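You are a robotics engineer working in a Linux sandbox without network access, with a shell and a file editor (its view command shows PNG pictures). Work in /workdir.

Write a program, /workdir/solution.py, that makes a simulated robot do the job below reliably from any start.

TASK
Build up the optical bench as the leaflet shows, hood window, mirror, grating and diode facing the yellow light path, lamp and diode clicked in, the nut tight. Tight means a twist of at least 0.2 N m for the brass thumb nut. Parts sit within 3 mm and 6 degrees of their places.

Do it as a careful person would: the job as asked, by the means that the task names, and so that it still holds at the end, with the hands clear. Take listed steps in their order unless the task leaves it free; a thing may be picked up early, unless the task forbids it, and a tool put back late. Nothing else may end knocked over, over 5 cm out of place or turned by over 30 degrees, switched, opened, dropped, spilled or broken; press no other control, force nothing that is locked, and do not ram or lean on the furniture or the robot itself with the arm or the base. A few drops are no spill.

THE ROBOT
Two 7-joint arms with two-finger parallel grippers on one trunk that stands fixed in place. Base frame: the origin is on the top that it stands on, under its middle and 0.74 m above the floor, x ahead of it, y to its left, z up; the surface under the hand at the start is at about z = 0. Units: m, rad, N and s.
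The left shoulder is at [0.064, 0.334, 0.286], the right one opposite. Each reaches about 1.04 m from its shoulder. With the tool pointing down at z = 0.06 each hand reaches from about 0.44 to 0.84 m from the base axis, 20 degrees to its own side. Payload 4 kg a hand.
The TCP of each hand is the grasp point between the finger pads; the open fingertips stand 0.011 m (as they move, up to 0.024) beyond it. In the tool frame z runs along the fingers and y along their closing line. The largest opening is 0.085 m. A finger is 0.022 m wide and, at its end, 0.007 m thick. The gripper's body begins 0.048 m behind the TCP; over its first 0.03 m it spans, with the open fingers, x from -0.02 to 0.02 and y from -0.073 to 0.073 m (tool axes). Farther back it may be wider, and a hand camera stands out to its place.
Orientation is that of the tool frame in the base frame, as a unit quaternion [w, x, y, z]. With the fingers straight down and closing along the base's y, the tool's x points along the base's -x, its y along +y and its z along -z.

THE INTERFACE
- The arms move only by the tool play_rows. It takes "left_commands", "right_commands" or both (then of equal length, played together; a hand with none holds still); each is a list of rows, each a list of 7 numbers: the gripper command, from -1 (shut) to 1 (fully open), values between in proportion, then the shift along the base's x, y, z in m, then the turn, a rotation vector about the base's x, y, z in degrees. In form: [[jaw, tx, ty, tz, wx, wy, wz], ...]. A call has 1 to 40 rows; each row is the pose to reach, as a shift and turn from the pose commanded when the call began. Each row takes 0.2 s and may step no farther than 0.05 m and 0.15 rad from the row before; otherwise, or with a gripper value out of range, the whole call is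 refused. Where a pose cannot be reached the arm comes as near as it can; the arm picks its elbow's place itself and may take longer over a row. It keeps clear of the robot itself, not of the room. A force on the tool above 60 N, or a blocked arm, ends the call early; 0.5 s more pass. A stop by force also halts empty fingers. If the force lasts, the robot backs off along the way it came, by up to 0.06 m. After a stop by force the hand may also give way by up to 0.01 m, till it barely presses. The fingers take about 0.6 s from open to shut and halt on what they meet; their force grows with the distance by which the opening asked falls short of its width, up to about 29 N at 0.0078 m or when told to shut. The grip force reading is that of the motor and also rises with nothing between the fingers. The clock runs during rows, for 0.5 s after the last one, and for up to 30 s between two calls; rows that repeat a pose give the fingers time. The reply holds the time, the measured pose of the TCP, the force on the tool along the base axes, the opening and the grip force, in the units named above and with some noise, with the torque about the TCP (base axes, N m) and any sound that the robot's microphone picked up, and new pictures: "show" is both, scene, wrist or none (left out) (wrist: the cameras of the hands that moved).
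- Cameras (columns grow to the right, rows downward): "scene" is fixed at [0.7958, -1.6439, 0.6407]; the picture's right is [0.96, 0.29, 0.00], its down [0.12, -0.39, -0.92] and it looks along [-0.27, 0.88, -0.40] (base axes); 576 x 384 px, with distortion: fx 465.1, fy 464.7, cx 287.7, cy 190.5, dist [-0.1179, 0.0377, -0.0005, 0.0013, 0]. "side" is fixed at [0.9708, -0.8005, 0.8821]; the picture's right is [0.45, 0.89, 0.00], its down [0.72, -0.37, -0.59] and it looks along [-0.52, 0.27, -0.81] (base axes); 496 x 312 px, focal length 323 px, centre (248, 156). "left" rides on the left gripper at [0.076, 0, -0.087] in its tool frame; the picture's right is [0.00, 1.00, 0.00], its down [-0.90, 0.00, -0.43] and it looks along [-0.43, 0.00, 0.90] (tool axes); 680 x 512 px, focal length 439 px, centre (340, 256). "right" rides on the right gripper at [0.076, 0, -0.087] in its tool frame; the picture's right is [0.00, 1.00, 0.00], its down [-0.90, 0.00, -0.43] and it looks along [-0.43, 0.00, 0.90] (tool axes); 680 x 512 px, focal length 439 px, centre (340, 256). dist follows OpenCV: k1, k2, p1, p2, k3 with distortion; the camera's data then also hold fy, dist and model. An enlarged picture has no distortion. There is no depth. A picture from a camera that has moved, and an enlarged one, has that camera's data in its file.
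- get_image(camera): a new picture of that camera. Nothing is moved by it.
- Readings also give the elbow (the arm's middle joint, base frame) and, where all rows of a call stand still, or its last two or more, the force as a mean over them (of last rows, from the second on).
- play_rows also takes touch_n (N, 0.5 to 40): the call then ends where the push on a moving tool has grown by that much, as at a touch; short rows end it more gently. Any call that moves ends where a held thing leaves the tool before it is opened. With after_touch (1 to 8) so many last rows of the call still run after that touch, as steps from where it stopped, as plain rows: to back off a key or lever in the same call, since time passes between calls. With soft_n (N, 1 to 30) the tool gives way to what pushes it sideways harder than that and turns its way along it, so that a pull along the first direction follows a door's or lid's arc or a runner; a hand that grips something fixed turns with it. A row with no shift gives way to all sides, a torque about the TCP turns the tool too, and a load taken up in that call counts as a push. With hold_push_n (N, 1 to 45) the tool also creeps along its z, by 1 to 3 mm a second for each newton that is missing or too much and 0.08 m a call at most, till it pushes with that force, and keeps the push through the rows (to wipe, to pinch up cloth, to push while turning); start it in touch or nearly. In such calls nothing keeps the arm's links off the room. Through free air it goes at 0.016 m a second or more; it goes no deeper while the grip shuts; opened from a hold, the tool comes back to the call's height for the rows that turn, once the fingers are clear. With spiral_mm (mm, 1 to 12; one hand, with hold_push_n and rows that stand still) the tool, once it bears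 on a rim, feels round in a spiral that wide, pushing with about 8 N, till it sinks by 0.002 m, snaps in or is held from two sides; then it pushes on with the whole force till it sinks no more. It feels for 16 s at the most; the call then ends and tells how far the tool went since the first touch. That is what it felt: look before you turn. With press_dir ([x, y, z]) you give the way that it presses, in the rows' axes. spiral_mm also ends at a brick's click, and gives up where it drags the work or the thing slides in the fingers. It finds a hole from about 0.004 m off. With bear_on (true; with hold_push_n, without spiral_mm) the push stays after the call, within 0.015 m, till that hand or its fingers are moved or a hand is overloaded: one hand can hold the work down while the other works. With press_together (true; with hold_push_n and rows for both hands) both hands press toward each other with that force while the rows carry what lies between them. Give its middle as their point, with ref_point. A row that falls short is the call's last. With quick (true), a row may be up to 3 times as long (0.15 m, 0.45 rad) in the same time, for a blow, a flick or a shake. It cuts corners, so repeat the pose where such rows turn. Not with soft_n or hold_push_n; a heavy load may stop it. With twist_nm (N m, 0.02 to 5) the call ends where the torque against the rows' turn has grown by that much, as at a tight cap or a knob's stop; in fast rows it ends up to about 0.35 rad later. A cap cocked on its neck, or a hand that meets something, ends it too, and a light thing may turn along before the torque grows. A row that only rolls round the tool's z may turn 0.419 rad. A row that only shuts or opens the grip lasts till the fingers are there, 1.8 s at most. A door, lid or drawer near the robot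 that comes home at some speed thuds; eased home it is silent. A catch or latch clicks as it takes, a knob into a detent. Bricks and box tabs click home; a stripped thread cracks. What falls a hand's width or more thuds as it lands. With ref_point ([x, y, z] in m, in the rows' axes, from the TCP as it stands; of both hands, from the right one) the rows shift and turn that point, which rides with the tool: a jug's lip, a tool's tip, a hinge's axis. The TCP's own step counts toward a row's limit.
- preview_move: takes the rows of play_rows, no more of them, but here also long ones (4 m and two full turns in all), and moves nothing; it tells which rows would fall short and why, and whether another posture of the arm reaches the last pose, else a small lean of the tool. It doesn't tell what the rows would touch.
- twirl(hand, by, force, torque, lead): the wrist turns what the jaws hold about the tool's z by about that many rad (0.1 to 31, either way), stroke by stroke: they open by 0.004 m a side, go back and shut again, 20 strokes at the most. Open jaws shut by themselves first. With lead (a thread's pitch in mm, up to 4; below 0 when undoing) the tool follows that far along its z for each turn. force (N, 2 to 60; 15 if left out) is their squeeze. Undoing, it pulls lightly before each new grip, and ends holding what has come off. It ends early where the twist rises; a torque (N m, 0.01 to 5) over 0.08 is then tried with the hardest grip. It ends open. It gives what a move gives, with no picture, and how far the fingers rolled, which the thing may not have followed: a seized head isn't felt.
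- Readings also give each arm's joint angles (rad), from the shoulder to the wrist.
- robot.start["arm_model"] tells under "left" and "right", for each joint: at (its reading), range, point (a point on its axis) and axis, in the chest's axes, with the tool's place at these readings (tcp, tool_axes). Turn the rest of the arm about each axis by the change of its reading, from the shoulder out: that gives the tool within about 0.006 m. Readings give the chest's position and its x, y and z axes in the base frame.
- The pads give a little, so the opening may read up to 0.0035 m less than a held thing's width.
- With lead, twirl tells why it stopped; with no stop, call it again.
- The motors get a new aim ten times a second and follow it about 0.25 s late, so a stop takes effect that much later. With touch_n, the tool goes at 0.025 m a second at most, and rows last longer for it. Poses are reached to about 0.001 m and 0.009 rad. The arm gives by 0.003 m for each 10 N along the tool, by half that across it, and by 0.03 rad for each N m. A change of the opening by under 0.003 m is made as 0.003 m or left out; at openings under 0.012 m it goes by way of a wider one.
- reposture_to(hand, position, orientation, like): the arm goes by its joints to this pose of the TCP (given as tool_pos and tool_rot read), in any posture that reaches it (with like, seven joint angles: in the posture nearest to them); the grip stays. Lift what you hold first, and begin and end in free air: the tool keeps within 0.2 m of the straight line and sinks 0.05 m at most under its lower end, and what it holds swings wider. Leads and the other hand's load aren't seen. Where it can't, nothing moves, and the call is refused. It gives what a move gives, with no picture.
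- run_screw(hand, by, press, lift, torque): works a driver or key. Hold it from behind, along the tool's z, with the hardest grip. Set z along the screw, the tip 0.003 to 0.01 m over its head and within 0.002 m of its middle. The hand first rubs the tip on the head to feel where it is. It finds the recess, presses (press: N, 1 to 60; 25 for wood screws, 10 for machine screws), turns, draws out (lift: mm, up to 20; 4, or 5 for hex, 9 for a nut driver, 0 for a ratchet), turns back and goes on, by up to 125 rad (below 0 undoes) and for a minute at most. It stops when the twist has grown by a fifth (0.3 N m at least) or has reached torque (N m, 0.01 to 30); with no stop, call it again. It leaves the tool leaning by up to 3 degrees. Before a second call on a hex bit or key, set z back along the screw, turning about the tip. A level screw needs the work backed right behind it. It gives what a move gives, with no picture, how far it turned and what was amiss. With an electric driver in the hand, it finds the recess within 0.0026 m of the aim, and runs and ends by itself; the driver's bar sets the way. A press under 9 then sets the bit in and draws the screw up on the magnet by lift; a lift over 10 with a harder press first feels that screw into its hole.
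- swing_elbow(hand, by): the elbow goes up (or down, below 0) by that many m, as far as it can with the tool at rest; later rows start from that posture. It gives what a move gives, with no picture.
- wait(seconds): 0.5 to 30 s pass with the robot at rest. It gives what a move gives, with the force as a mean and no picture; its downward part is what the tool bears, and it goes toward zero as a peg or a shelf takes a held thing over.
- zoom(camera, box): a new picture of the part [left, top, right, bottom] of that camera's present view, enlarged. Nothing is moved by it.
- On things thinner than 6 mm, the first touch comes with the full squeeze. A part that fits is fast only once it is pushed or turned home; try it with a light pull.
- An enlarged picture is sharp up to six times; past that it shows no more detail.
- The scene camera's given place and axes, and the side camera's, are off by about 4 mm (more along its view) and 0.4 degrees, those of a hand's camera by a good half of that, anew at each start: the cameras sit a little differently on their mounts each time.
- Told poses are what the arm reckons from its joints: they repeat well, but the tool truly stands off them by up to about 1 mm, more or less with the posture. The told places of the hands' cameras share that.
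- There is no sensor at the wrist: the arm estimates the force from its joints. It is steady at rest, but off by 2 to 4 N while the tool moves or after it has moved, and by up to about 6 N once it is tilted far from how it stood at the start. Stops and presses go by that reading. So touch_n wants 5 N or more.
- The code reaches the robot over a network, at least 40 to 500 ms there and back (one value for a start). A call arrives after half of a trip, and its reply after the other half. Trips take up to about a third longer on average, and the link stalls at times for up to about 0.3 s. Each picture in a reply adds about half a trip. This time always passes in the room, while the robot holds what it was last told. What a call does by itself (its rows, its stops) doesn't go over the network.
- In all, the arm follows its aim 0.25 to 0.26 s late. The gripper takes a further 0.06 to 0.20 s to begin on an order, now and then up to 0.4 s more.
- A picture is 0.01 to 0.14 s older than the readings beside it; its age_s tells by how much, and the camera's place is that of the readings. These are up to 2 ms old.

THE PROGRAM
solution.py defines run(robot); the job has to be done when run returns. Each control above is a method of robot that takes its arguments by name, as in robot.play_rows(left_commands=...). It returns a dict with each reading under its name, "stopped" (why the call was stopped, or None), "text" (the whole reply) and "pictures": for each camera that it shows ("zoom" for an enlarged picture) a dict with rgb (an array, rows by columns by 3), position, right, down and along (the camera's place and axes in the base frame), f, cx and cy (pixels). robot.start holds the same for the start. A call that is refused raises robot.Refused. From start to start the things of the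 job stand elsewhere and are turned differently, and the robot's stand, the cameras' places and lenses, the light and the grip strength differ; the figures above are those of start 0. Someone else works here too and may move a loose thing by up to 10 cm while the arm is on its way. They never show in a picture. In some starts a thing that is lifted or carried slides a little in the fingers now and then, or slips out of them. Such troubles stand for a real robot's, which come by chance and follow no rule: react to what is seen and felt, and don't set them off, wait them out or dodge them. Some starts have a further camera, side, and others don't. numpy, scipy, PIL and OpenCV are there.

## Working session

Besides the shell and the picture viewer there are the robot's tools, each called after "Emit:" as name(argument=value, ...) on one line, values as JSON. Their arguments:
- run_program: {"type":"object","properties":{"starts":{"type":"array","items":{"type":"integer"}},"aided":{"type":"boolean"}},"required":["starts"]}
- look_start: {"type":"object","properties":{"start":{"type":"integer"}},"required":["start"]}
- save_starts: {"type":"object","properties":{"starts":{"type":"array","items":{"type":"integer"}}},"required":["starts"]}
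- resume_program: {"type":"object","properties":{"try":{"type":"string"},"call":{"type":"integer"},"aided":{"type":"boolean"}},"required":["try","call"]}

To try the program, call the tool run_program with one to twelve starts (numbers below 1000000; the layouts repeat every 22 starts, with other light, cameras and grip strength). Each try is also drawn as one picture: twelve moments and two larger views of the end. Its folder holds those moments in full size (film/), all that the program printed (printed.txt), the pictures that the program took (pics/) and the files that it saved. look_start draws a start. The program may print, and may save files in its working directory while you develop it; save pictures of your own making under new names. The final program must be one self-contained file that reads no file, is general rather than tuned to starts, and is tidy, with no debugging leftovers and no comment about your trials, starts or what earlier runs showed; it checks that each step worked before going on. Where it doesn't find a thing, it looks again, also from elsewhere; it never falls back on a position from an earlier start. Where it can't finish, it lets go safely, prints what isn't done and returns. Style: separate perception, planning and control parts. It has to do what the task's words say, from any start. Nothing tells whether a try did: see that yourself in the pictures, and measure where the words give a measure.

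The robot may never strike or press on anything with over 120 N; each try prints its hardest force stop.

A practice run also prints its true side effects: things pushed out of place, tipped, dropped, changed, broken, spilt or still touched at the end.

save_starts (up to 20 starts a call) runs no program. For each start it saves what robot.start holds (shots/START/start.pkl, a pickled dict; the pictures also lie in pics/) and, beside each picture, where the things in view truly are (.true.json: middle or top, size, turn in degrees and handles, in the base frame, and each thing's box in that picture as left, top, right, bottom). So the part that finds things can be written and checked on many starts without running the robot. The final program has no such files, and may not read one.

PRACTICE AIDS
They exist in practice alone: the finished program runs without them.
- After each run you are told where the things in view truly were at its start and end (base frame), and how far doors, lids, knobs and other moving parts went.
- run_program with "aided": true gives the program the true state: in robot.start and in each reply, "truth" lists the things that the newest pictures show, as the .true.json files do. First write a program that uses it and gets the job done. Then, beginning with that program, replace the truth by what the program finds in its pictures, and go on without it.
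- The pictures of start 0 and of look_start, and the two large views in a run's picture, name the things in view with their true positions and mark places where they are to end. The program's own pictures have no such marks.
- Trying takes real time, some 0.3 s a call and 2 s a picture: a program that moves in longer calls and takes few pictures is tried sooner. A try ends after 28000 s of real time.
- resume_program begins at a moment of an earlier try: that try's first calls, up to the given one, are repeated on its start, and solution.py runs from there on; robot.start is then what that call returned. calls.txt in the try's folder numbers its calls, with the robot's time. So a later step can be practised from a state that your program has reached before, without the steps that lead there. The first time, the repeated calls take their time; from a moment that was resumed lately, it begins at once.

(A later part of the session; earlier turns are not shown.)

View /tmp/m_side0.png

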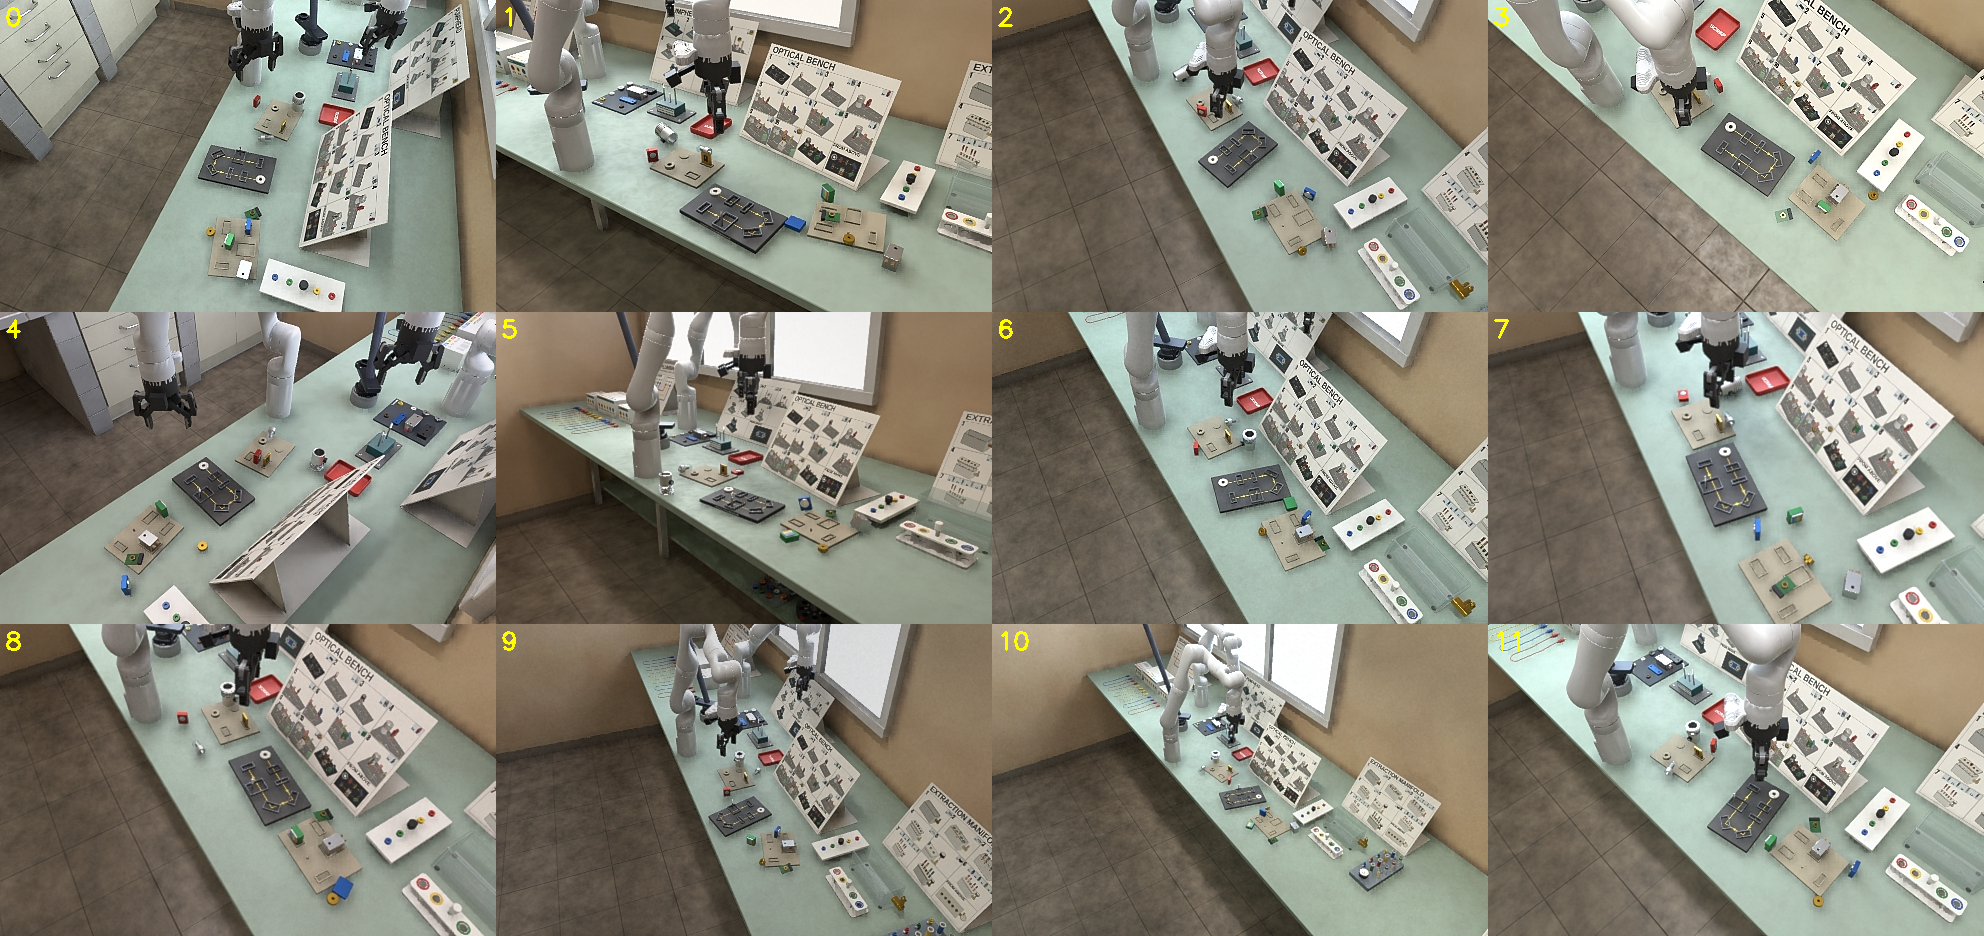

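View /tmp/m_right0.png

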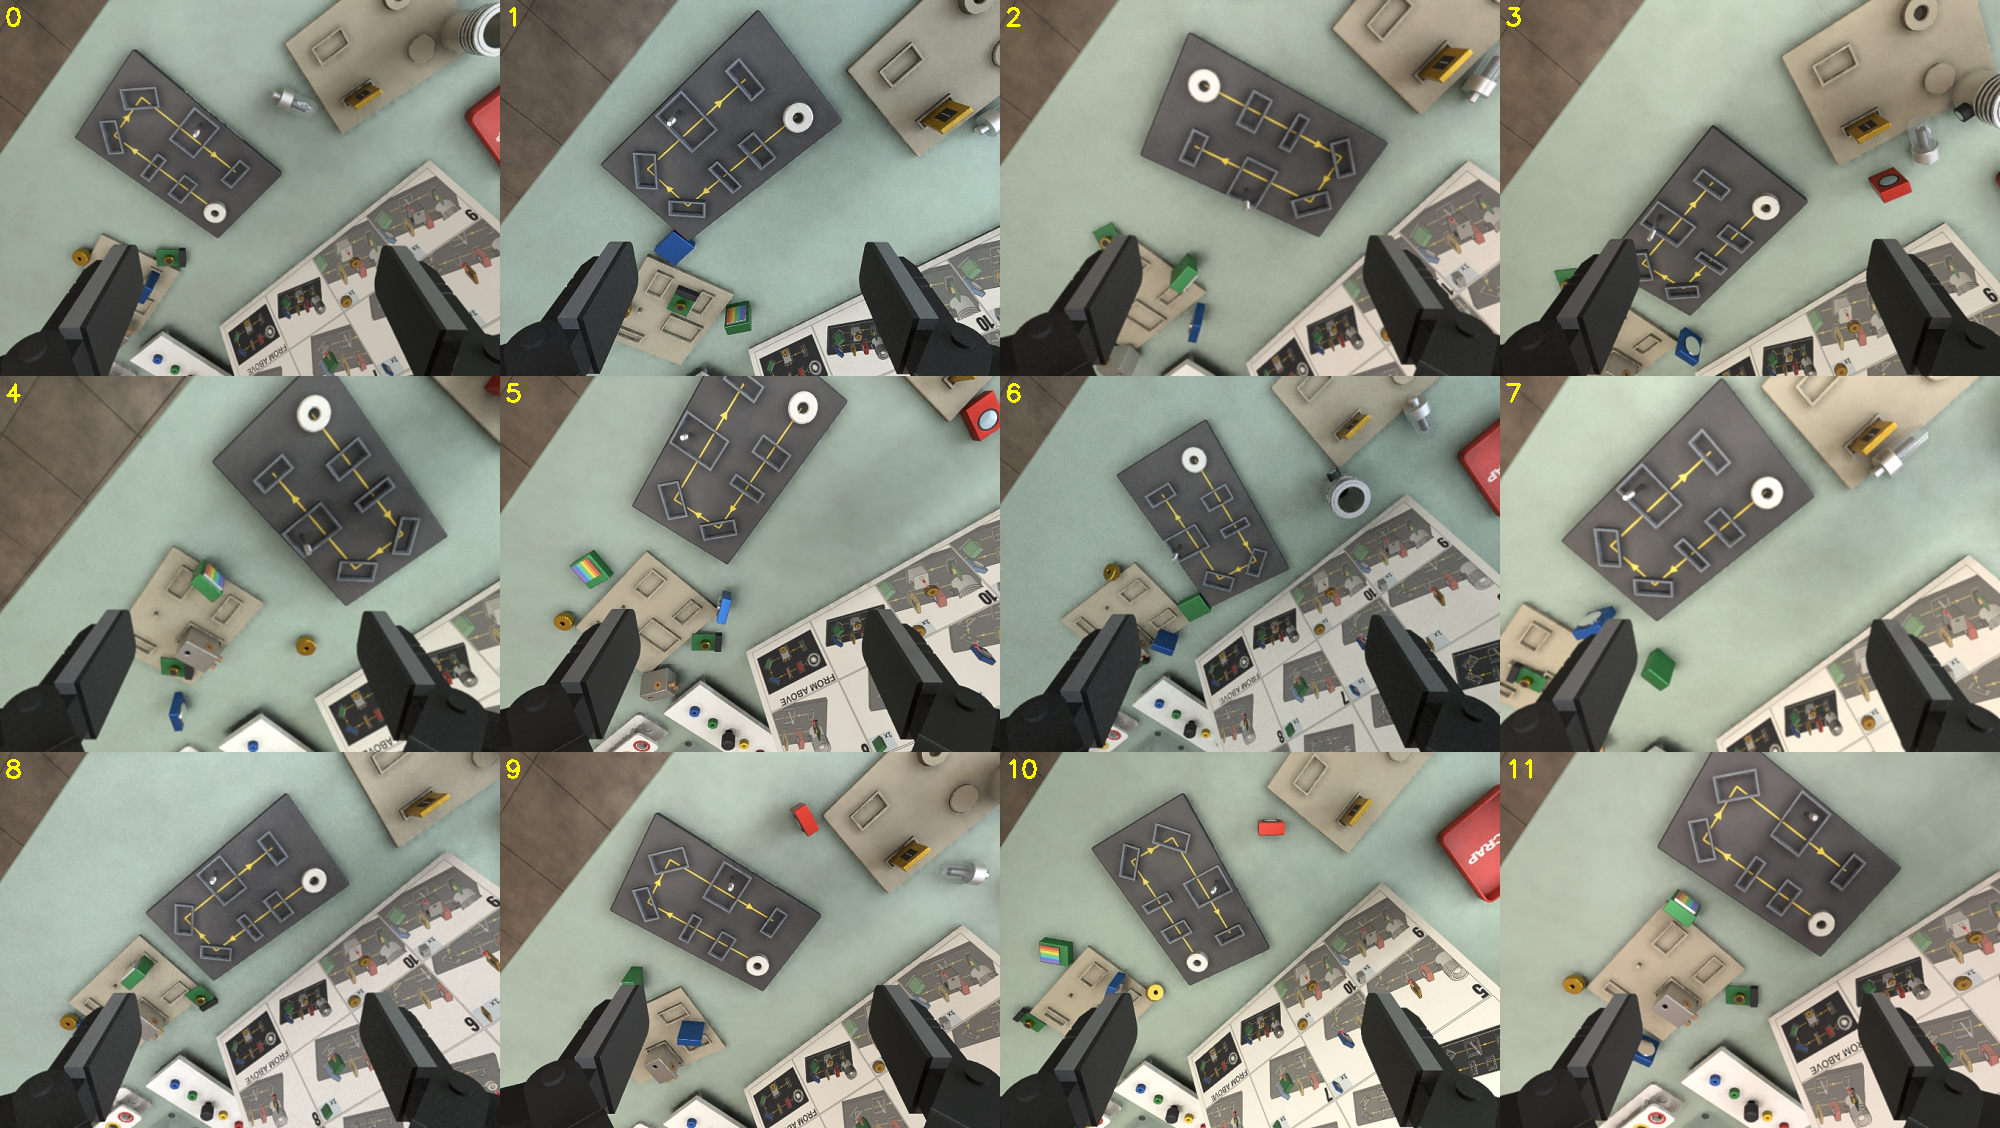

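View /tmp/m_side1.png

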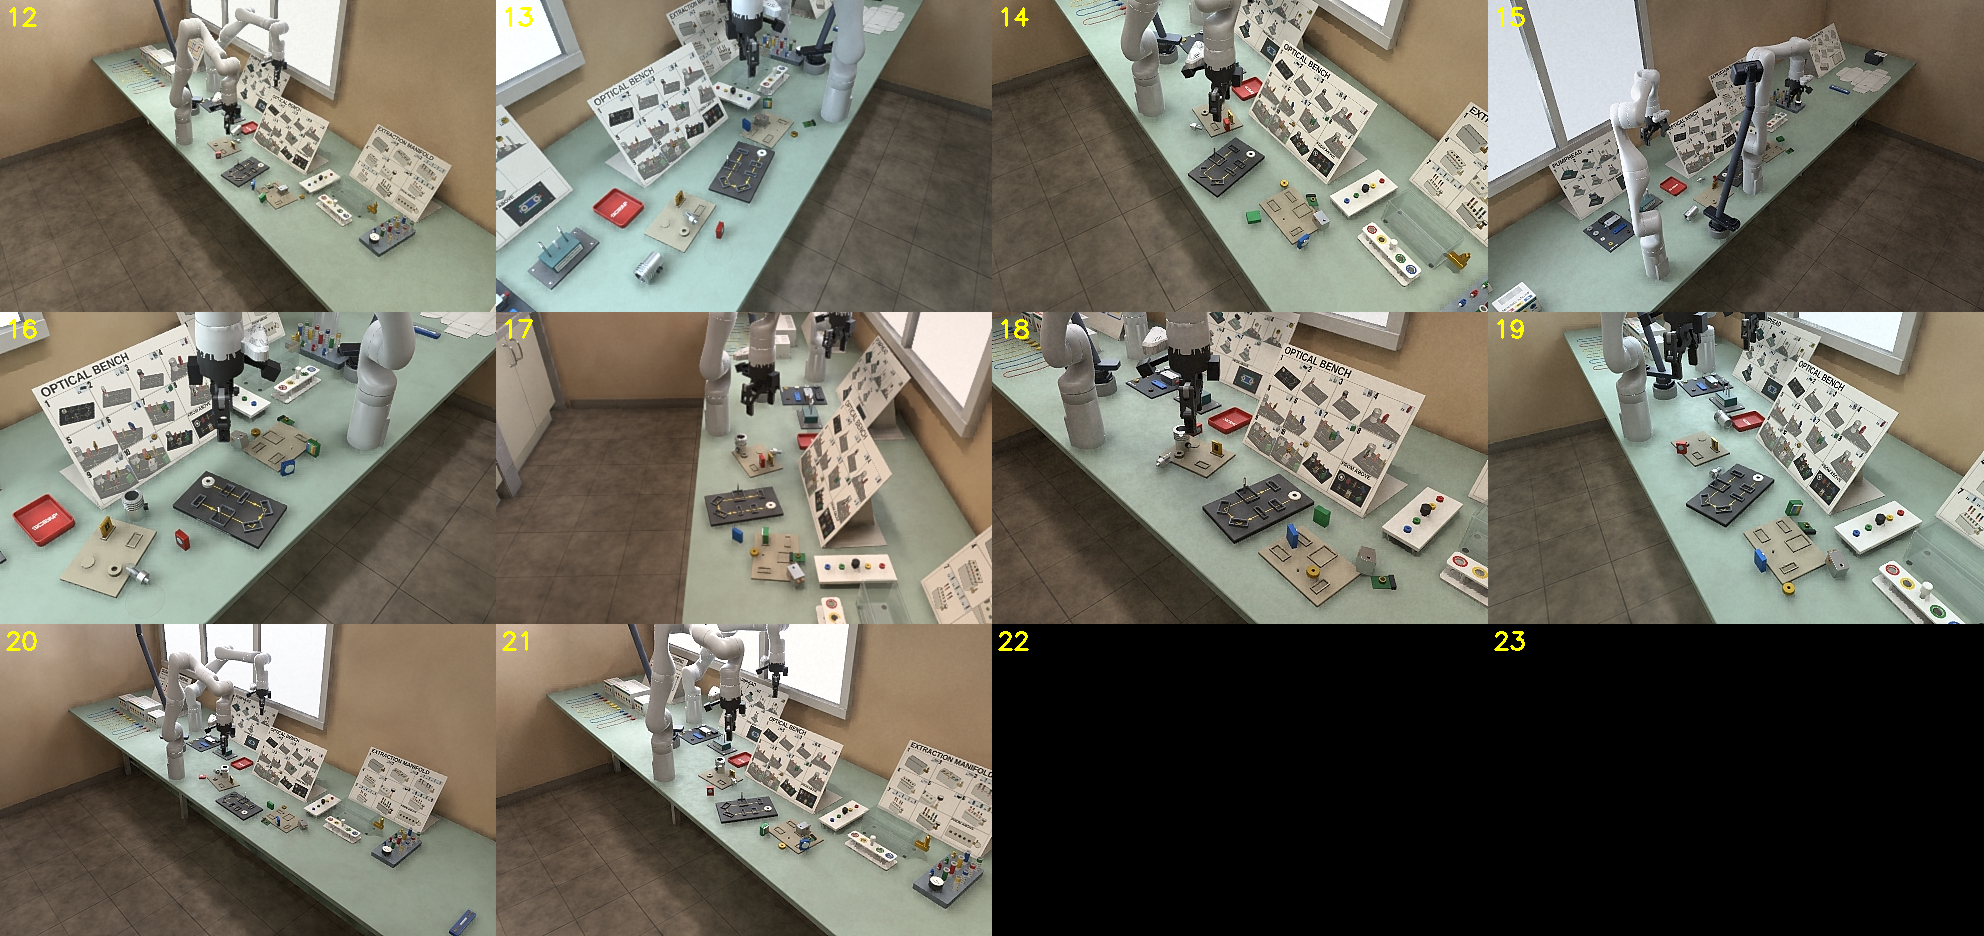

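```bash
cd /workdir; grep -o '{"name": "optics leaflet"[^}]*}' shots/*/pics/000_side.true.json shots/*/pics/000_right.true.json | head -12; grep -o '{"name": "mirror caddy"[^}]*}' shots/*/pics/000_side.true.json | head -5; cat shots/16/pics/000_side.json
cat > solution.py <<'E'
import numpy as np, cv2, os, sys, time
from scipy.spatial.transform import Rotation as Rot
def run(robot):
    print(os.getcwd(), os.listdir('.'), sys.version, cv2.__version__, np.__version__, os.cpu_count())
    import scipy; print(scipy.__version__)
    print([a for a in dir(robot) if not a.startswith('_')])
    print(robot.start.keys())
    for i,box in enumerate([[30,20,130,95],[100,0,200,75],[40,70,140,145],[110,50,210,125],[60,120,160,195],[130,85,230,160]]):
        r=robot.zoom(camera='side',box=box)
        p=r['pictures']['zoom']
        print(r['text'],{k:(v.shape if k=='rgb' else v) for k,v in p.items()}, r.keys())
E
```

```text
shots/11/pics/000_side.true.json:{"name": "optics leaflet", "centre": [0.651, -0.334, 0.133], "size": [0.42, 0.193, 0.265], "yaw": -51.0, "tilt": 0, "foot_top_z": [0.0, 0.265], "box": [248, 38, 401, 190]}
shots/12/pics/000_side.true.json:{"name": "optics leaflet", "centre": [0.662, -0.315, 0.133], "size": [0.42, 0.193, 0.265], "yaw": -39.0, "tilt": 0, "foot_top_z": [0.0, 0.265], "box": [252, 93, 330, 175]}
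shots/13/pics/000_side.true.json:{"name": "optics leaflet", "centre": [0.675, 0.322, 0.133], "size": [0.42, 0.193, 0.265], "yaw": -139.0, "tilt": 0, "foot_top_z": [0.0, 0.265], "box": [91, 42, 232, 189]}
shots/14/pics/000_side.true.json:{"name": "optics leaflet", "centre": [0.639, -0.349, 0.133], "size": [0.42, 0.193, 0.265], "yaw": -41.0, "tilt": 0, "foot_top_z": [0.0, 0.265], "box": [256, 40, 386, 185]}
shots/16/pics/000_side.true.json:{"name": "optics leaflet", "centre": [0.647, 0.349, 0.133], "size": [0.42, 0.193, 0.265], "yaw": -135.0, "tilt": 0, "foot_top_z": [0.0, 0.265], "box": [31, 12, 225, 198]}
shots/17/pics/000_side.true.json:{"name": "optics leaflet", "centre": [0.642, -0.352, 0.133], "size": [0.42, 0.193, 0.265], "yaw": -43.0, "tilt": 0, "foot_top_z": [0.0, 0.265], "box": [301, 84, 396, 237]}
shots/18/pics/000_side.true.json:{"name": "optics leaflet", "centre": [0.716, -0.419, 0.133], "size": [0.42, 0.193, 0.265], "yaw": -47.0, "tilt": 0, "foot_top_z": [0.0, 0.265], "box": [250, 31, 434, 207]}
shots/2/pics/000_side.true.json:{"name": "optics leaflet", "centre": [0.734, -0.405, 0.133], "size": [0.42, 0.193, 0.265], "yaw": -37.0, "tilt": 0, "foot_top_z": [0.0, 0.265], "box": [270, 26, 416, 187]}
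shots/20/pics/000_side.true.json:{"name": "optics leaflet", "centre": [0.71, -0.358, 0.133], "size": [0.42, 0.193, 0.265], "yaw": -44.0, "tilt": 0, "foot_top_z": [0.0, 0.265], "box": [251, 102, 328, 179]}
shots/21/pics/000_side.true.json:{"name": "optics leaflet", "centre": [0.638, -0.35, 0.133], "size": [0.42, 0.193, 0.265], "yaw": -43.0, "tilt": 0, "foot_top_z": [0.0, 0.265], "box": [248, 90, 348, 191]}
shots/3/pics/000_side.true.json:{"name": "optics leaflet", "centre": [0.652, -0.35, 0.133], "size": [0.42, 0.193, 0.265], "yaw": -49.0, "tilt": 0, "foot_top_z": [0.0, 0.265], "box": [248, 0, 429, 156]}
shots/4/pics/000_side.true.json:{"name": "optics leaflet", "centre": [0.655, -0.326, 0.133], "size": [0.42, 0.193, 0.265], "yaw": -46.0, "tilt": 0, "foot_top_z": [0.0, 0.265], "box": [208, 143, 385, 312]}
shots/11/pics/000_side.true.json:{"name": "mirror caddy", "centre": [0.642, -0.694, 0.009], "size": [0.17, 0.13, 0.017], "yaw": -45.0, "tilt": 0, "foot_top_z": [0.0, 0.017], "box": [282, 199, 362, 273]}
shots/12/pics/000_side.true.json:{"name": "mirror caddy", "centre": [0.644, -0.702, 0.009], "size": [0.17, 0.13, 0.017], "yaw": -47.0, "tilt": 0, "foot_top_z": [0.0, 0.017], "box": [256, 181, 298, 210]}
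shots/13/pics/000_side.true.json:{"name": "mirror caddy", "centre": [0.328, 0.351, 0.009], "size": [0.17, 0.13, 0.017], "yaw": -137.0, "tilt": 0, "foot_top_z": [0.0, 0.017], "box": [244, 110, 298, 149]}
shots/14/pics/000_side.true.json:{"name": "mirror caddy", "centre": [0.642, -0.694, 0.009], "size": [0.17, 0.13, 0.017], "yaw": -45.0, "tilt": 0, "foot_top_z": [0.0, 0.017], "box": [267, 186, 327, 245]}
shots/15/pics/000_side.true.json:{"name": "mirror caddy", "centre": [0.178, -0.64, 0.009], "size": [0.17, 0.13, 0.017], "yaw": -96.0, "tilt": 0, "foot_top_z": [0.0, 0.017], "box": [273, 140, 298, 163]}
{"position": [0.4147, 1.2323, 0.7532], "right": [-0.9991, 0.0421, 0.0], "down": [0.0287, 0.6806, -0.7321], "along": [-0.0308, -0.7314, -0.6812], "f": 428.6, "cx": 248.0, "cy": 156.0, "age_s": 0.116}
```

Emit:
run_program(starts=[16], aided=true)

```text
start 16: the program ran to its end; ended at 4 s after 6 calls; force stops 0; side effects: none; picture: runs/003_start16/film.png
truly, at the start (base frame, m): optical bench middle [0.431, 0.571, 0.031], turned 147.0 degrees; red lens holder middle [0.532, 0.671, 0.02], turned -135.0 degrees; brass slit plate middle [0.697, 0.637, 0.028], turned -21.0 degrees; blue mirror holder middle [0.285, 0.457, 0.02], turned 111.0 degrees; green grating holder middle [0.212, 0.384, 0.02], turned 42.0 degrees; flow cell middle [0.408, 0.339, 0.02], turned -134.0 degrees; lamp hood middle [0.642, 0.579, 0.033], turned -171.0 degrees; diode board middle [0.267, 0.244, 0.01], turned -134.0 degrees; deuterium lamp middle [0.615, 0.748, 0.016], turned 97.0 degrees; brass thumb nut middle [0.357, 0.298, 0.008], turned 129.0 degrees; manifold tank middle [0.276, -0.026, 0.056], turned -135.0 degrees; manifold lid middle [0.409, 0.143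, 0.028], turned 135.0 degrees; manifold leaflet middle [0.429, -0.217, 0.133], turned -135.0 degrees; tube rack middle [0.214, 0.069, 0.038], turned -135.0 degrees; lamp caddy middle [0.683, 0.69, 0.009], turned -111.0 degrees; optics leaflet middle [0.647, 0.349, 0.133], turned -135.0 degrees
truly, at the end (base frame, m): optical bench middle [0.431, 0.571, 0.031], turned 147.0 degrees; red lens holder middle [0.532, 0.671, 0.02], turned -135.0 degrees; brass slit plate middle [0.697, 0.637, 0.028], turned -21.0 degrees; blue mirror holder middle [0.285, 0.457, 0.02], turned 111.0 degrees; green grating holder middle [0.212, 0.384, 0.02], turned 42.0 degrees; flow cell middle [0.408, 0.339, 0.02], turned -134.0 degrees; lamp hood middle [0.642, 0.579, 0.033], turned -171.0 degrees; diode board middle [0.267, 0.244, 0.01], turned -134.0 degrees; deuterium lamp middle [0.615, 0.748, 0.016], turned 97.0 degrees; brass thumb nut middle [0.357, 0.298, 0.008], turned 129.0 degrees; manifold tank middle [0.276, -0.026, 0.056], turned -135.0 degrees; manifold lid middle [0.409, 0.143, 0.028], turned 135.0 degrees; manifold leaflet middle [0.429, -0.217, 0.133], turned -135.0 degrees; tube rack middle [0.214, 0.069, 0.038], turned -135.0 degrees; lamp caddy middle [0.683, 0.69, 0.009], turned -111.0 degrees; optics leaflet middle [0.647, 0.349, 0.133], turned -135.0 degrees
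_elbow', 'chest position', 'chest axes', 'truth', 'pictures', 'arm_model'])
4.16 times; it has an f, cx and cy of its own {'position': array([0.4147, 1.2323, 0.7532]), 'right': array([-0.9991,  0.0421,  0.    ]), 'down': array([ 0.0287,  0.6806, -0.7321]), 'along': array([-0.0308, -0.7314, -0.6812]), 'f': 1783.0, 'cx': 946.9, 'cy': 565.8, 'age_s': 0.122, 'rgb': (312, 496, 3)} dict_keys(['stopped', 'text', '4.16 times; it has an f, cx and cy of its own', 'truth', 'pictures'])
4.16 times; it has an f, cx and cy of its own {'position': array([0.4147, 1.2323, 0.7532]), 'right': array([-0.9991,  0.0421,  0.    ]), 'down': array([ 0.0287,  0.6806, -0.7321]), 'along': array([-0.0308, -0.7314, -0.6812]), 'f': 1783.0, 'cx': 655.7, 'cy': 649.0, 'age_s': 0.119, 'rgb': (312, 496, 3)} dict_keys(['stopped', 'text', '4.16 times; it has an f, cx and cy of its own', 'truth', 'pictures'])
4.16 times; it has an f, cx and cy of its own {'position': array([0.4147, 1.2323, 0.7532]), 'right': array([-0.9991,  0.0421,  0.    ]), 'down': array([ 0.0287,  0.6806, -0.7321]), 'along': array([-0.0308, -0.7314, -0.6812]), 'f': 1783.0, 'cx': 905.3, 'cy': 357.8, 'age_s': 0.116, 'rgb': (312, 496, 3)} dict_keys(['stopped', 'text', '4.16 times; it has an f, cx and cy of its own', 'truth', 'pictures'])
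4.16 times; it has an f, cx and cy of its own {'position': array([0.4147, 1.2323, 0.7532]), 'right': array([-0.9991,  0.0421,  0.    ]), 'down': array([ 0.0287,  0.6806, -0.7321]), 'along': array([-0.0308, -0.7314, -0.6812]), 'f': 1783.0, 'cx': 614.1, 'cy': 441.0, 'age_s': 0.123, 'rgb': (312, 496, 3)} dict_keys(['stopped', 'text', '4.16 times; it has an f, cx and cy of its own', 'truth', 'pictures'])
4.16 times; it has an f, cx and cy of its own {'position': array([0.4147, 1.2323, 0.7532]), 'right': array([-0.9991,  0.0421,  0.    ]), 'down': array([ 0.0287,  0.6806, -0.7321]), 'along': array([-0.0308, -0.7314, -0.6812]), 'f': 1783.0, 'cx': 822.1, 'cy': 149.8, 'age_s': 0.137, 'rgb': (312, 496, 3)} dict_keys(['stopped', 'text', '4.16 times; it has an f, cx and cy of its own', 'truth', 'pictures'])
4.16 times; it has an f, cx and cy of its own {'position': array([0.4147, 1.2323, 0.7532]), 'right': array([-0.9991,  0.0421,  0.    ]), 'down': array([ 0.0287,  0.6806, -0.7321]), 'along': array([-0.0308, -0.7314, -0.6812]), 'f': 1783.0, 'cx': 530.9, 'cy': 295.4, 'age_s': 0.114, 'rgb': (312, 496, 3)} dict_keys(['stopped', 'text', '4.16 times; it has an f, cx and cy of its own', 'truth', 'pictures'])
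```

```bash
cd /workdir; ls -R runs/003_start16; head -c 1500 runs/003_start16/printed.txt; cat runs/003_start16/calls.txt
```

```text
runs/003_start16:
calls.txt
film
film.png
pics
printed.txt
solution.py

runs/003_start16/film:
00_0s.png
01_0s.png
02_0s.png
03_0s.png
04_0s.png
05_0s.png
06_4s.png
07_4s.png
08_4s.png
09_4s.png
10_4s.png
11_4s.png

runs/003_start16/pics:
000_left.json
000_left.png
000_right.json
000_right.png
000_scene.json
000_scene.png
000_side.json
000_side.png
001_zoom.json
001_zoom.png
002_zoom.json
002_zoom.png
003_zoom.json
003_zoom.png
004_zoom.json
004_zoom.png
005_zoom.json
005_zoom.png
006_zoom.json
006_zoom.png
/workdir/runs/003_start16 ['.link', 'solution.py', 'printed.txt', 'pics'] 3.13.15 (main, Aug  5 2026, 12:25:43) [GCC 15.3.0] 4.12.0 2.3.5 2
1.16.1
['Refused', 'start']
dict_keys(['stopped', 'text', 'clock', 'left_tool_pos', 'left_tool_rot', 'left_contact_force', 'left_ft_torque', 'left_grip_width', 'left_finger_force', 'left_joint angles', 'left_elbow', 'right_tool_pos', 'right_tool_rot', 'right_contact_force', 'right_ft_torque', 'right_grip_width', 'right_finger_force', 'right_joint angles', 'right_elbow', 'chest position', 'chest axes', 'truth', 'pictures', 'arm_model'])
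4.16 times; it has an f, cx and cy of its own {'position': array([0.4147, 1.2323, 0.7532]), 'right': array([-0.9991,  0.0421,  0.    ]), 'down': array([ 0.0287,  0.6806, -0.7321]), 'along': array([-0.0308, -0.7314, -0.6812]), 'f': 1783.0, 'cx': 946.9, 'cy': 565.8, 'age_s': 0.122, 'rgb': (312, 496, 3)} dict_keys(['stopped', 'text', '4.16 times; it has an f, cx and cy of its own', 'truth', 'pictures'])
4.16 times; it has an f, cx and cy of its own {'position': array([0.4147, 1.2323, 0.7532]), 'right': array([-0.9991,  0.0421,  0.    ]), 'down': array([ 0.0287,  0.6806, -0.7321]), 'along': array([-0.0308, -0.7314, -0.6812]), 'f': 1783.0, 'cx': 655.7, 'cy': 649.0, 'age_s': 0.119, 'rgb': (312, 496, 3)} dict_keys(['stopped', 'text', '4.16 times; it has an f, cx and cy of its own', 'truth', 'pictures'])
4.16 times; it has an f, cx and cy of its own {'position': array([0.4147, 1.2323, 0.7532]), 'right': array([-0.91 0.2 s zoom
2 0.9 s zoom
3 1.5 s zoom
4 2.1 s zoom
5 2.8 s zoom
6 3.4 s zoom
```

View /workdir/runs/003_start16/film.png

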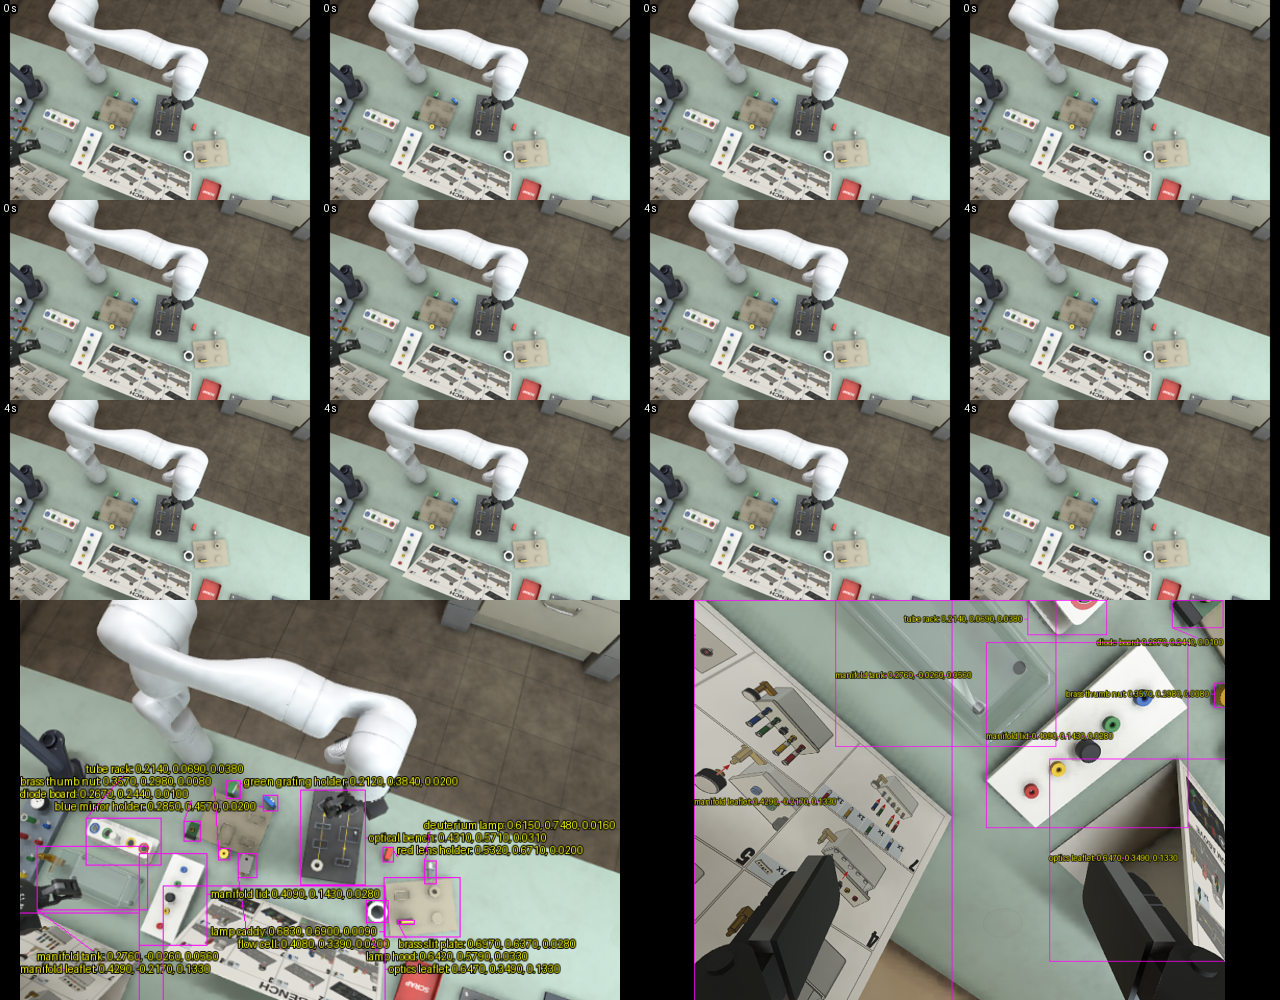

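```bash
cd /workdir; mkdir -p dev; cat > dev/mont.py <<'E'
import sys,cv2,numpy as np
def mont(files,out,cols=3,w=None,label=True):
    ims=[cv2.imread(f) if isinstance(f,str) else f for f in files]
    if w is None: w=ims[0].shape[1]
    h=int(round(ims[0].shape[0]*w/ims[0].shape[1]))
    o=[]
    for f,im in zip(files,ims):
        im=cv2.resize(im,(w,h),interpolation=cv2.INTER_AREA if w<im.shape[1] else cv2.INTER_CUBIC)
        if label and isinstance(f,str): cv2.putText(im,f.split('/')[-1][:-4],(3,14),0,0.5,(255,0,255),1)
        o.append(im)
    while len(o)%cols: o.append(np.zeros_like(o[0]))
    cv2.imwrite(out,np.vstack([np.hstack(o[i:i+cols]) for i in range(0,len(o),cols)]))
if __name__=='__main__':
    mont(sys.argv[4:],sys.argv[1],int(sys.argv[2]),int(sys.argv[3]) or None)
E
python3 dev/mont.py /tmp/a.png 3 600 runs/003_start16/pics/*zoom.png
```

```text
(no output)
```

View /tmp/a.png

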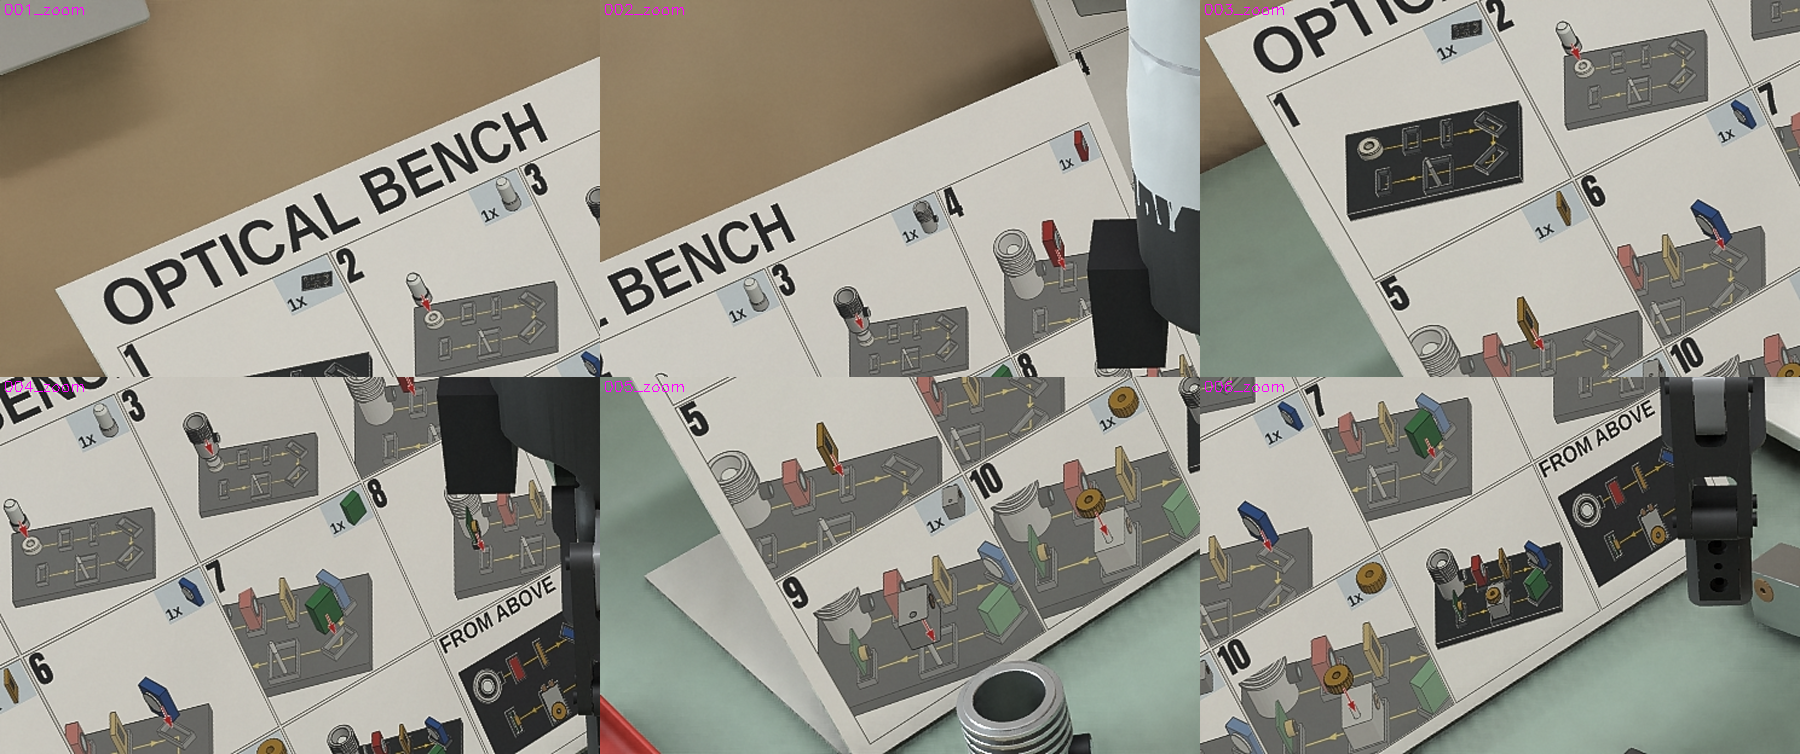

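```bash
cd /workdir; cat > dev/xlib.py <<'E'
import numpy as np, cv2, os, sys, time, json
from scipy.spatial.transform import Rotation as Rot
def unit(v): v=np.asarray(v,float); return v/np.linalg.norm(v)
def q2R(q): return Rot.from_quat([q[1],q[2],q[3],q[0]]).as_matrix()
def R2q(R): q=Rot.from_matrix(R).as_quat(); return [q[3],q[0],q[1],q[2]]
def Rz(a): return Rot.from_euler('z',a,degrees=True).as_matrix()
def Ry(a): return Rot.from_euler('y',a,degrees=True).as_matrix()
def Rx(a): return Rot.from_euler('x',a,degrees=True).as_matrix()
DOWN=np.diag([-1.,1,-1])
CAMP=np.array([0.076,0,-0.087]); CAMR=np.array([[0,1,0],[-0.9027,0,-0.4303],[-0.4303,0,0.9027]]).T
class X:
    def __init__(s,robot,hand):
        s.r=robot; s.h=hand; s.last=dict(robot.start); s.jaw=1.0; s.log=[]; s.n=0
        s.truth={}
        s.up(robot.start)
    def up(s,r):
        for t in r.get('truth',[]) or []: s.truth[t['name']]=t
        if s.h+'_tool_pos' in r: s.last=r
        return r
    def pose(s): return np.array(s.last[s.h+'_tool_pos']), q2R(s.last[s.h+'_tool_rot'])
    def rows(s,rows,**k):
        return s.up(s.r.play_rows(**{s.h+'_commands':[[float(x) for x in r] for r in rows]},**k))
    def go(s,p=None,R=None,jaw=None,step=0.04,astep=0.13,hold=0,**k):
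        if jaw is not None: s.jaw=jaw
        p0,R0=s.pose()
        p=p0 if p is None else np.asarray(p,float); R=R0 if R is None else R
        w=Rot.from_matrix(R@R0.T).as_rotvec(); d=p-p0
        n=int(max(1,np.ceil(np.linalg.norm(d)/step),np.ceil(np.linalg.norm(w)/astep)))
        rows=[[s.jaw,*(d*(i+1)/n),*np.degrees(w*(i+1)/n)] for i in range(n)]
        rows+= [rows[-1]]*hold
        r=s.rows(rows,**k)
        p1,R1=s.pose()
        if r['stopped'] or np.linalg.norm(p1-p)>0.003: print('GO',np.round(p,4),'->',p1,r['stopped'],r['text'][:300])
        return r
    def view_pose(s,tgt,yaw,pitch,dist):
        """camera looks at tgt; yaw: heading of tool -x ; pitch: tilt of the optical axis from straight down toward that heading"""
        R=Rz(yaw)@Ry(-(pitch-25.48))@DOWN
        ax=R@CAMR[:,2]
        c=np.asarray(tgt)-ax*dist
        return c-R@CAMP,R
    def shot(s,tag,zoomat=None,z=3):
        p,R=s.pose()
        if zoomat is None:
            r=s.up(s.r.get_image(camera=s.h)); pic=r['pictures'][s.h]
        else:
            c=p+R@CAMP; v=(R@CAMR).T@(np.asarray(zoomat)-c); f=s.r.start['pictures'][s.h]['f']
            u,w=340+f*v[0]/v[2],256+f*v[1]/v[2]; a,b=340/z,256/z
            u=np.clip(u,a,680-a); w=np.clip(w,b,512-b)
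            r=s.up(s.r.zoom(camera=s.h,box=[int(u-a),int(w-b),int(u+a),int(w+b)])); pic=r['pictures']['zoom']
        s.n+=1
        name=f'x{s.n:03d}_{tag}'
        cv2.imwrite(name+'.png',pic['rgb'][...,::-1])
        json.dump({**{k:(np.asarray(v).tolist()) for k,v in pic.items() if k!='rgb'},'p':p.tolist(),'R':R.tolist(),'q':s.last[s.h+'_joint angles'],'w':s.last[s.h+'_grip_width'],'truth':list(s.truth.values())},open(name+'.json','w'))
        return pic
E
cat > dev/x1.py <<'E'
def run(robot):
    x=X(robot,'right')
    print(robot.start['truth'] if 0 else '')
    t0=time.time()
    L=np.array([0.652,-0.35,0.133]); yaw=41.
    p,R=x.view_pose(L-0.02*np.array([np.cos(np.radians(yaw)),np.sin(np.radians(yaw)),0]),yaw,50,0.42)
    r=x.go(p,R); print(r['text'],time.time()-t0)
    x.shot('leaf')
    for i in range(3):
        for j in range(2):
            r=robot.zoom(camera='right',box=[110+i*150,90+j*130,110+i*150+180,90+j*130+160])
    print(time.time()-t0)
    B=np.array([0.455,-0.546,0.012])
    for yw in (0,60,-60,-120):
        p,R=x.view_pose(B,yw,15,0.27)
        r=x.go(p,R); print(r['right_joint angles'],time.time()-t0)
        x.shot('bench')
        for d in (-0.06,0.06):
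            x.shot('benchz',B+Rz(-40)@[d,0,0],2)
    print(time.time()-t0)
E
cat dev/xlib.py dev/x1.py > solution.py
```

```text
(no output)
```

Emit:
run_program(starts=[3], aided=true)

```text
start 3: the program ran to its end; ended at 18 s after 24 calls; force stops 0; side effects: none; picture: runs/004_start3/film.png
truly, at the start (base frame, m): optical bench middle [0.455, -0.546, 0.031], turned -40.0 degrees; red lens holder middle [0.385, -0.337, 0.02], turned 27.0 degrees; brass slit plate middle [0.321, -0.373, 0.028], turned 31.0 degrees; blue mirror holder middle [0.636, -0.571, 0.02], turned 133.0 degrees; green grating holder middle [0.639, -0.713, 0.028], turned -133.0 degrees; flow cell middle [0.689, -0.678, 0.025], turned -47.0 degrees; lamp hood middle [0.292, -0.27, 0.041], turned -51.0 degrees; diode board middle [0.537, -0.724, 0.006], turned -172.0 degrees; deuterium lamp middle [0.339, -0.309, 0.016], turned 38.0 degrees; brass thumb nut middle [0.786, -0.688, 0.008], turned -153.0 degrees; lamp caddy middle [0.27, -0.351, 0.009], turned -59.0 degrees; scrap tray middle [0.395, -0.143, 0.011], turned -45.0 degrees; pump leaflet middle [0.422, 0.21, 0.133], turned -45.0 degrees; optics leaflet middle [0.652, -0.35, 0.133], turned -49.0 degrees
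truly, at the end (base frame, m): optical bench middle [0.455, -0.546, 0.031], turned -40.0 degrees; red lens holder middle [0.385, -0.337, 0.02], turned 27.0 degrees; brass slit plate middle [0.321, -0.373, 0.028], turned 31.0 degrees; blue mirror holder middle [0.636, -0.571, 0.02], turned 133.0 degrees; green grating holder middle [0.639, -0.713, 0.028], turned -133.0 degrees; flow cell middle [0.689, -0.678, 0.025], turned -47.0 degrees; lamp hood middle [0.292, -0.27, 0.041], turned -51.0 degrees; diode board middle [0.537, -0.724, 0.006], turned -172.0 degrees; deuterium lamp middle [0.339, -0.309, 0.016], turned 38.0 degrees; brass thumb nut middle [0.786, -0.688, 0.008], turned -153.0 degrees; optics leaflet middle [0.652, -0.35, 0.133], turned -49.0 degrees; mirror caddy middle [0.658, -0.696, 0.009], turned -47.0 degrees; lamp caddy middle [0.27, -0.351, 0.009], turned -59.0 degrees; scrap tray middle [0.395, -0.143, 0.011], turned -45.0 degrees; pump leaflet middle [0.422, 0.21, 0.133], turned -45.0 degrees; manifold lid middle [0.847, -0.581, 0.028], turned -135.0 degrees

clock: 2.0
left_tool_pos: [0.4538, -0.0747, 0.3504]
left_tool_rot: [0.001, 0.001, 1.0, -0.001]
left_contact_force: [0.1, 0.1, 0.0]
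left_ft_torque: [-0.01, 0.0, 0.0]
left_grip_width: 0.085
left_finger_force: 0.1
left_joint angles: [0.799, 0.642, 0.005, 0.808, -0.003, 1.689, 2.347]
left_elbow: [0.24, 0.153, 0.623]
right_tool_pos: [0.4735, -0.5052, 0.3559]
right_tool_rot: [0.199, -0.342, 0.915, 0.074]
right_contact_force: [-1.5, -1.0, -1.8]
right_ft_torque: [-0.04, -0.24, -0.03]
right_grip_width: 0.085
right_finger_force: 0.2
right_joint angles: [-0.431, 0.241, 0.337, 1.524, -0.515, 1.374, -1.571]
right_elbow: [0.1499, -0.3781, 0.694]
right joints allow a turn about the tool's z of: [1.571, -4.887]
chest position: [-0.0, -0.0001, 0.2856]
chest axes: [[1.0, 0.0, 0.0], [0.0, 1.0, 0.0], [0.0, 0.0, 1.0]] 2.239576578140259
9.920459747314453
[-0.124, 0.593, 0.531, 1.581, -0.194, 1.197, -2.459] 12.744000911712646
[-0.206, 0.494, 0.29, 1.696, 0.054, 0.988, -1.66] 19.48399806022644
[0.063, 0.747, 1.065, 1.595, -0.67, 1.398, -3.058] 27.836849689483643
GO [ 0.4605 -0.5365  0.1734] -> [ 0.4536 -0.5366  0.1731] None clock: 16.8
left_tool_pos: [0.4538, -0.0747, 0.3504]
left_tool_rot: [0.0, 0.001, 1.0, 0.0]
left_contact_force: [-0.1, 0.1, 0.0]
left_ft_torque: [-0.01, 0.01, 0.0]
left_grip_width: 0.085
left_finger_force: 0.1
left_joint angles: [0.799, 0.644, 0.005, 0.808, -0.003, 1.689, 2.347]
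left_elbow: [0.2399, 
[0.133, 1.304, 1.906, 1.653, -1.25, 2.049, -3.061] 33.563005447387695
36.42144823074341
```

```bash
cd /workdir; ls runs/004_start3 runs/004_start3/pics; python3 dev/mont.py /tmp/a.png 3 0 runs/004_start3/pics/00[3-8]_zoom.png
```

```text
runs/004_start3:
calls.txt
film
film.png
pics
printed.txt
solution.py
x001_leaf.json
x001_leaf.png
x002_bench.json
x002_bench.png
x003_benchz.json
x003_benchz.png
x004_benchz.json
x004_benchz.png
x005_bench.json
x005_bench.png
x006_benchz.json
x006_benchz.png
x007_benchz.json
x007_benchz.png
x008_bench.json
x008_bench.png
x009_benchz.json
x009_benchz.png
x010_benchz.json
x010_benchz.png
x011_bench.json
x011_bench.png
x012_benchz.json
x012_benchz.png
x013_benchz.json
x013_benchz.png

runs/004_start3/pics:
000_left.json
000_left.png
000_right.json
000_right.png
000_scene.json
000_scene.png
000_side.json
000_side.png
002_right.json
002_right.png
003_zoom.json
003_zoom.png
004_zoom.json
004_zoom.png
005_zoom.json
005_zoom.png
006_zoom.json
006_zoom.png
007_zoom.json
007_zoom.png
008_zoom.json
008_zoom.png
011_right.json
011_right.png
012_zoom.json
012_zoom.png
013_zoom.json
013_zoom.png
015_right.json
015_right.png
016_zoom.json
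016_zoom.png
017_zoom.json
017_zoom.png
020_right.json
020_right.png
021_zoom.json
021_zoom.png
022_zoom.json
022_zoom.png
024_right.json
024_right.png
025_zoom.json
025_zoom.png
026_zoom.json
026_zoom.png
```

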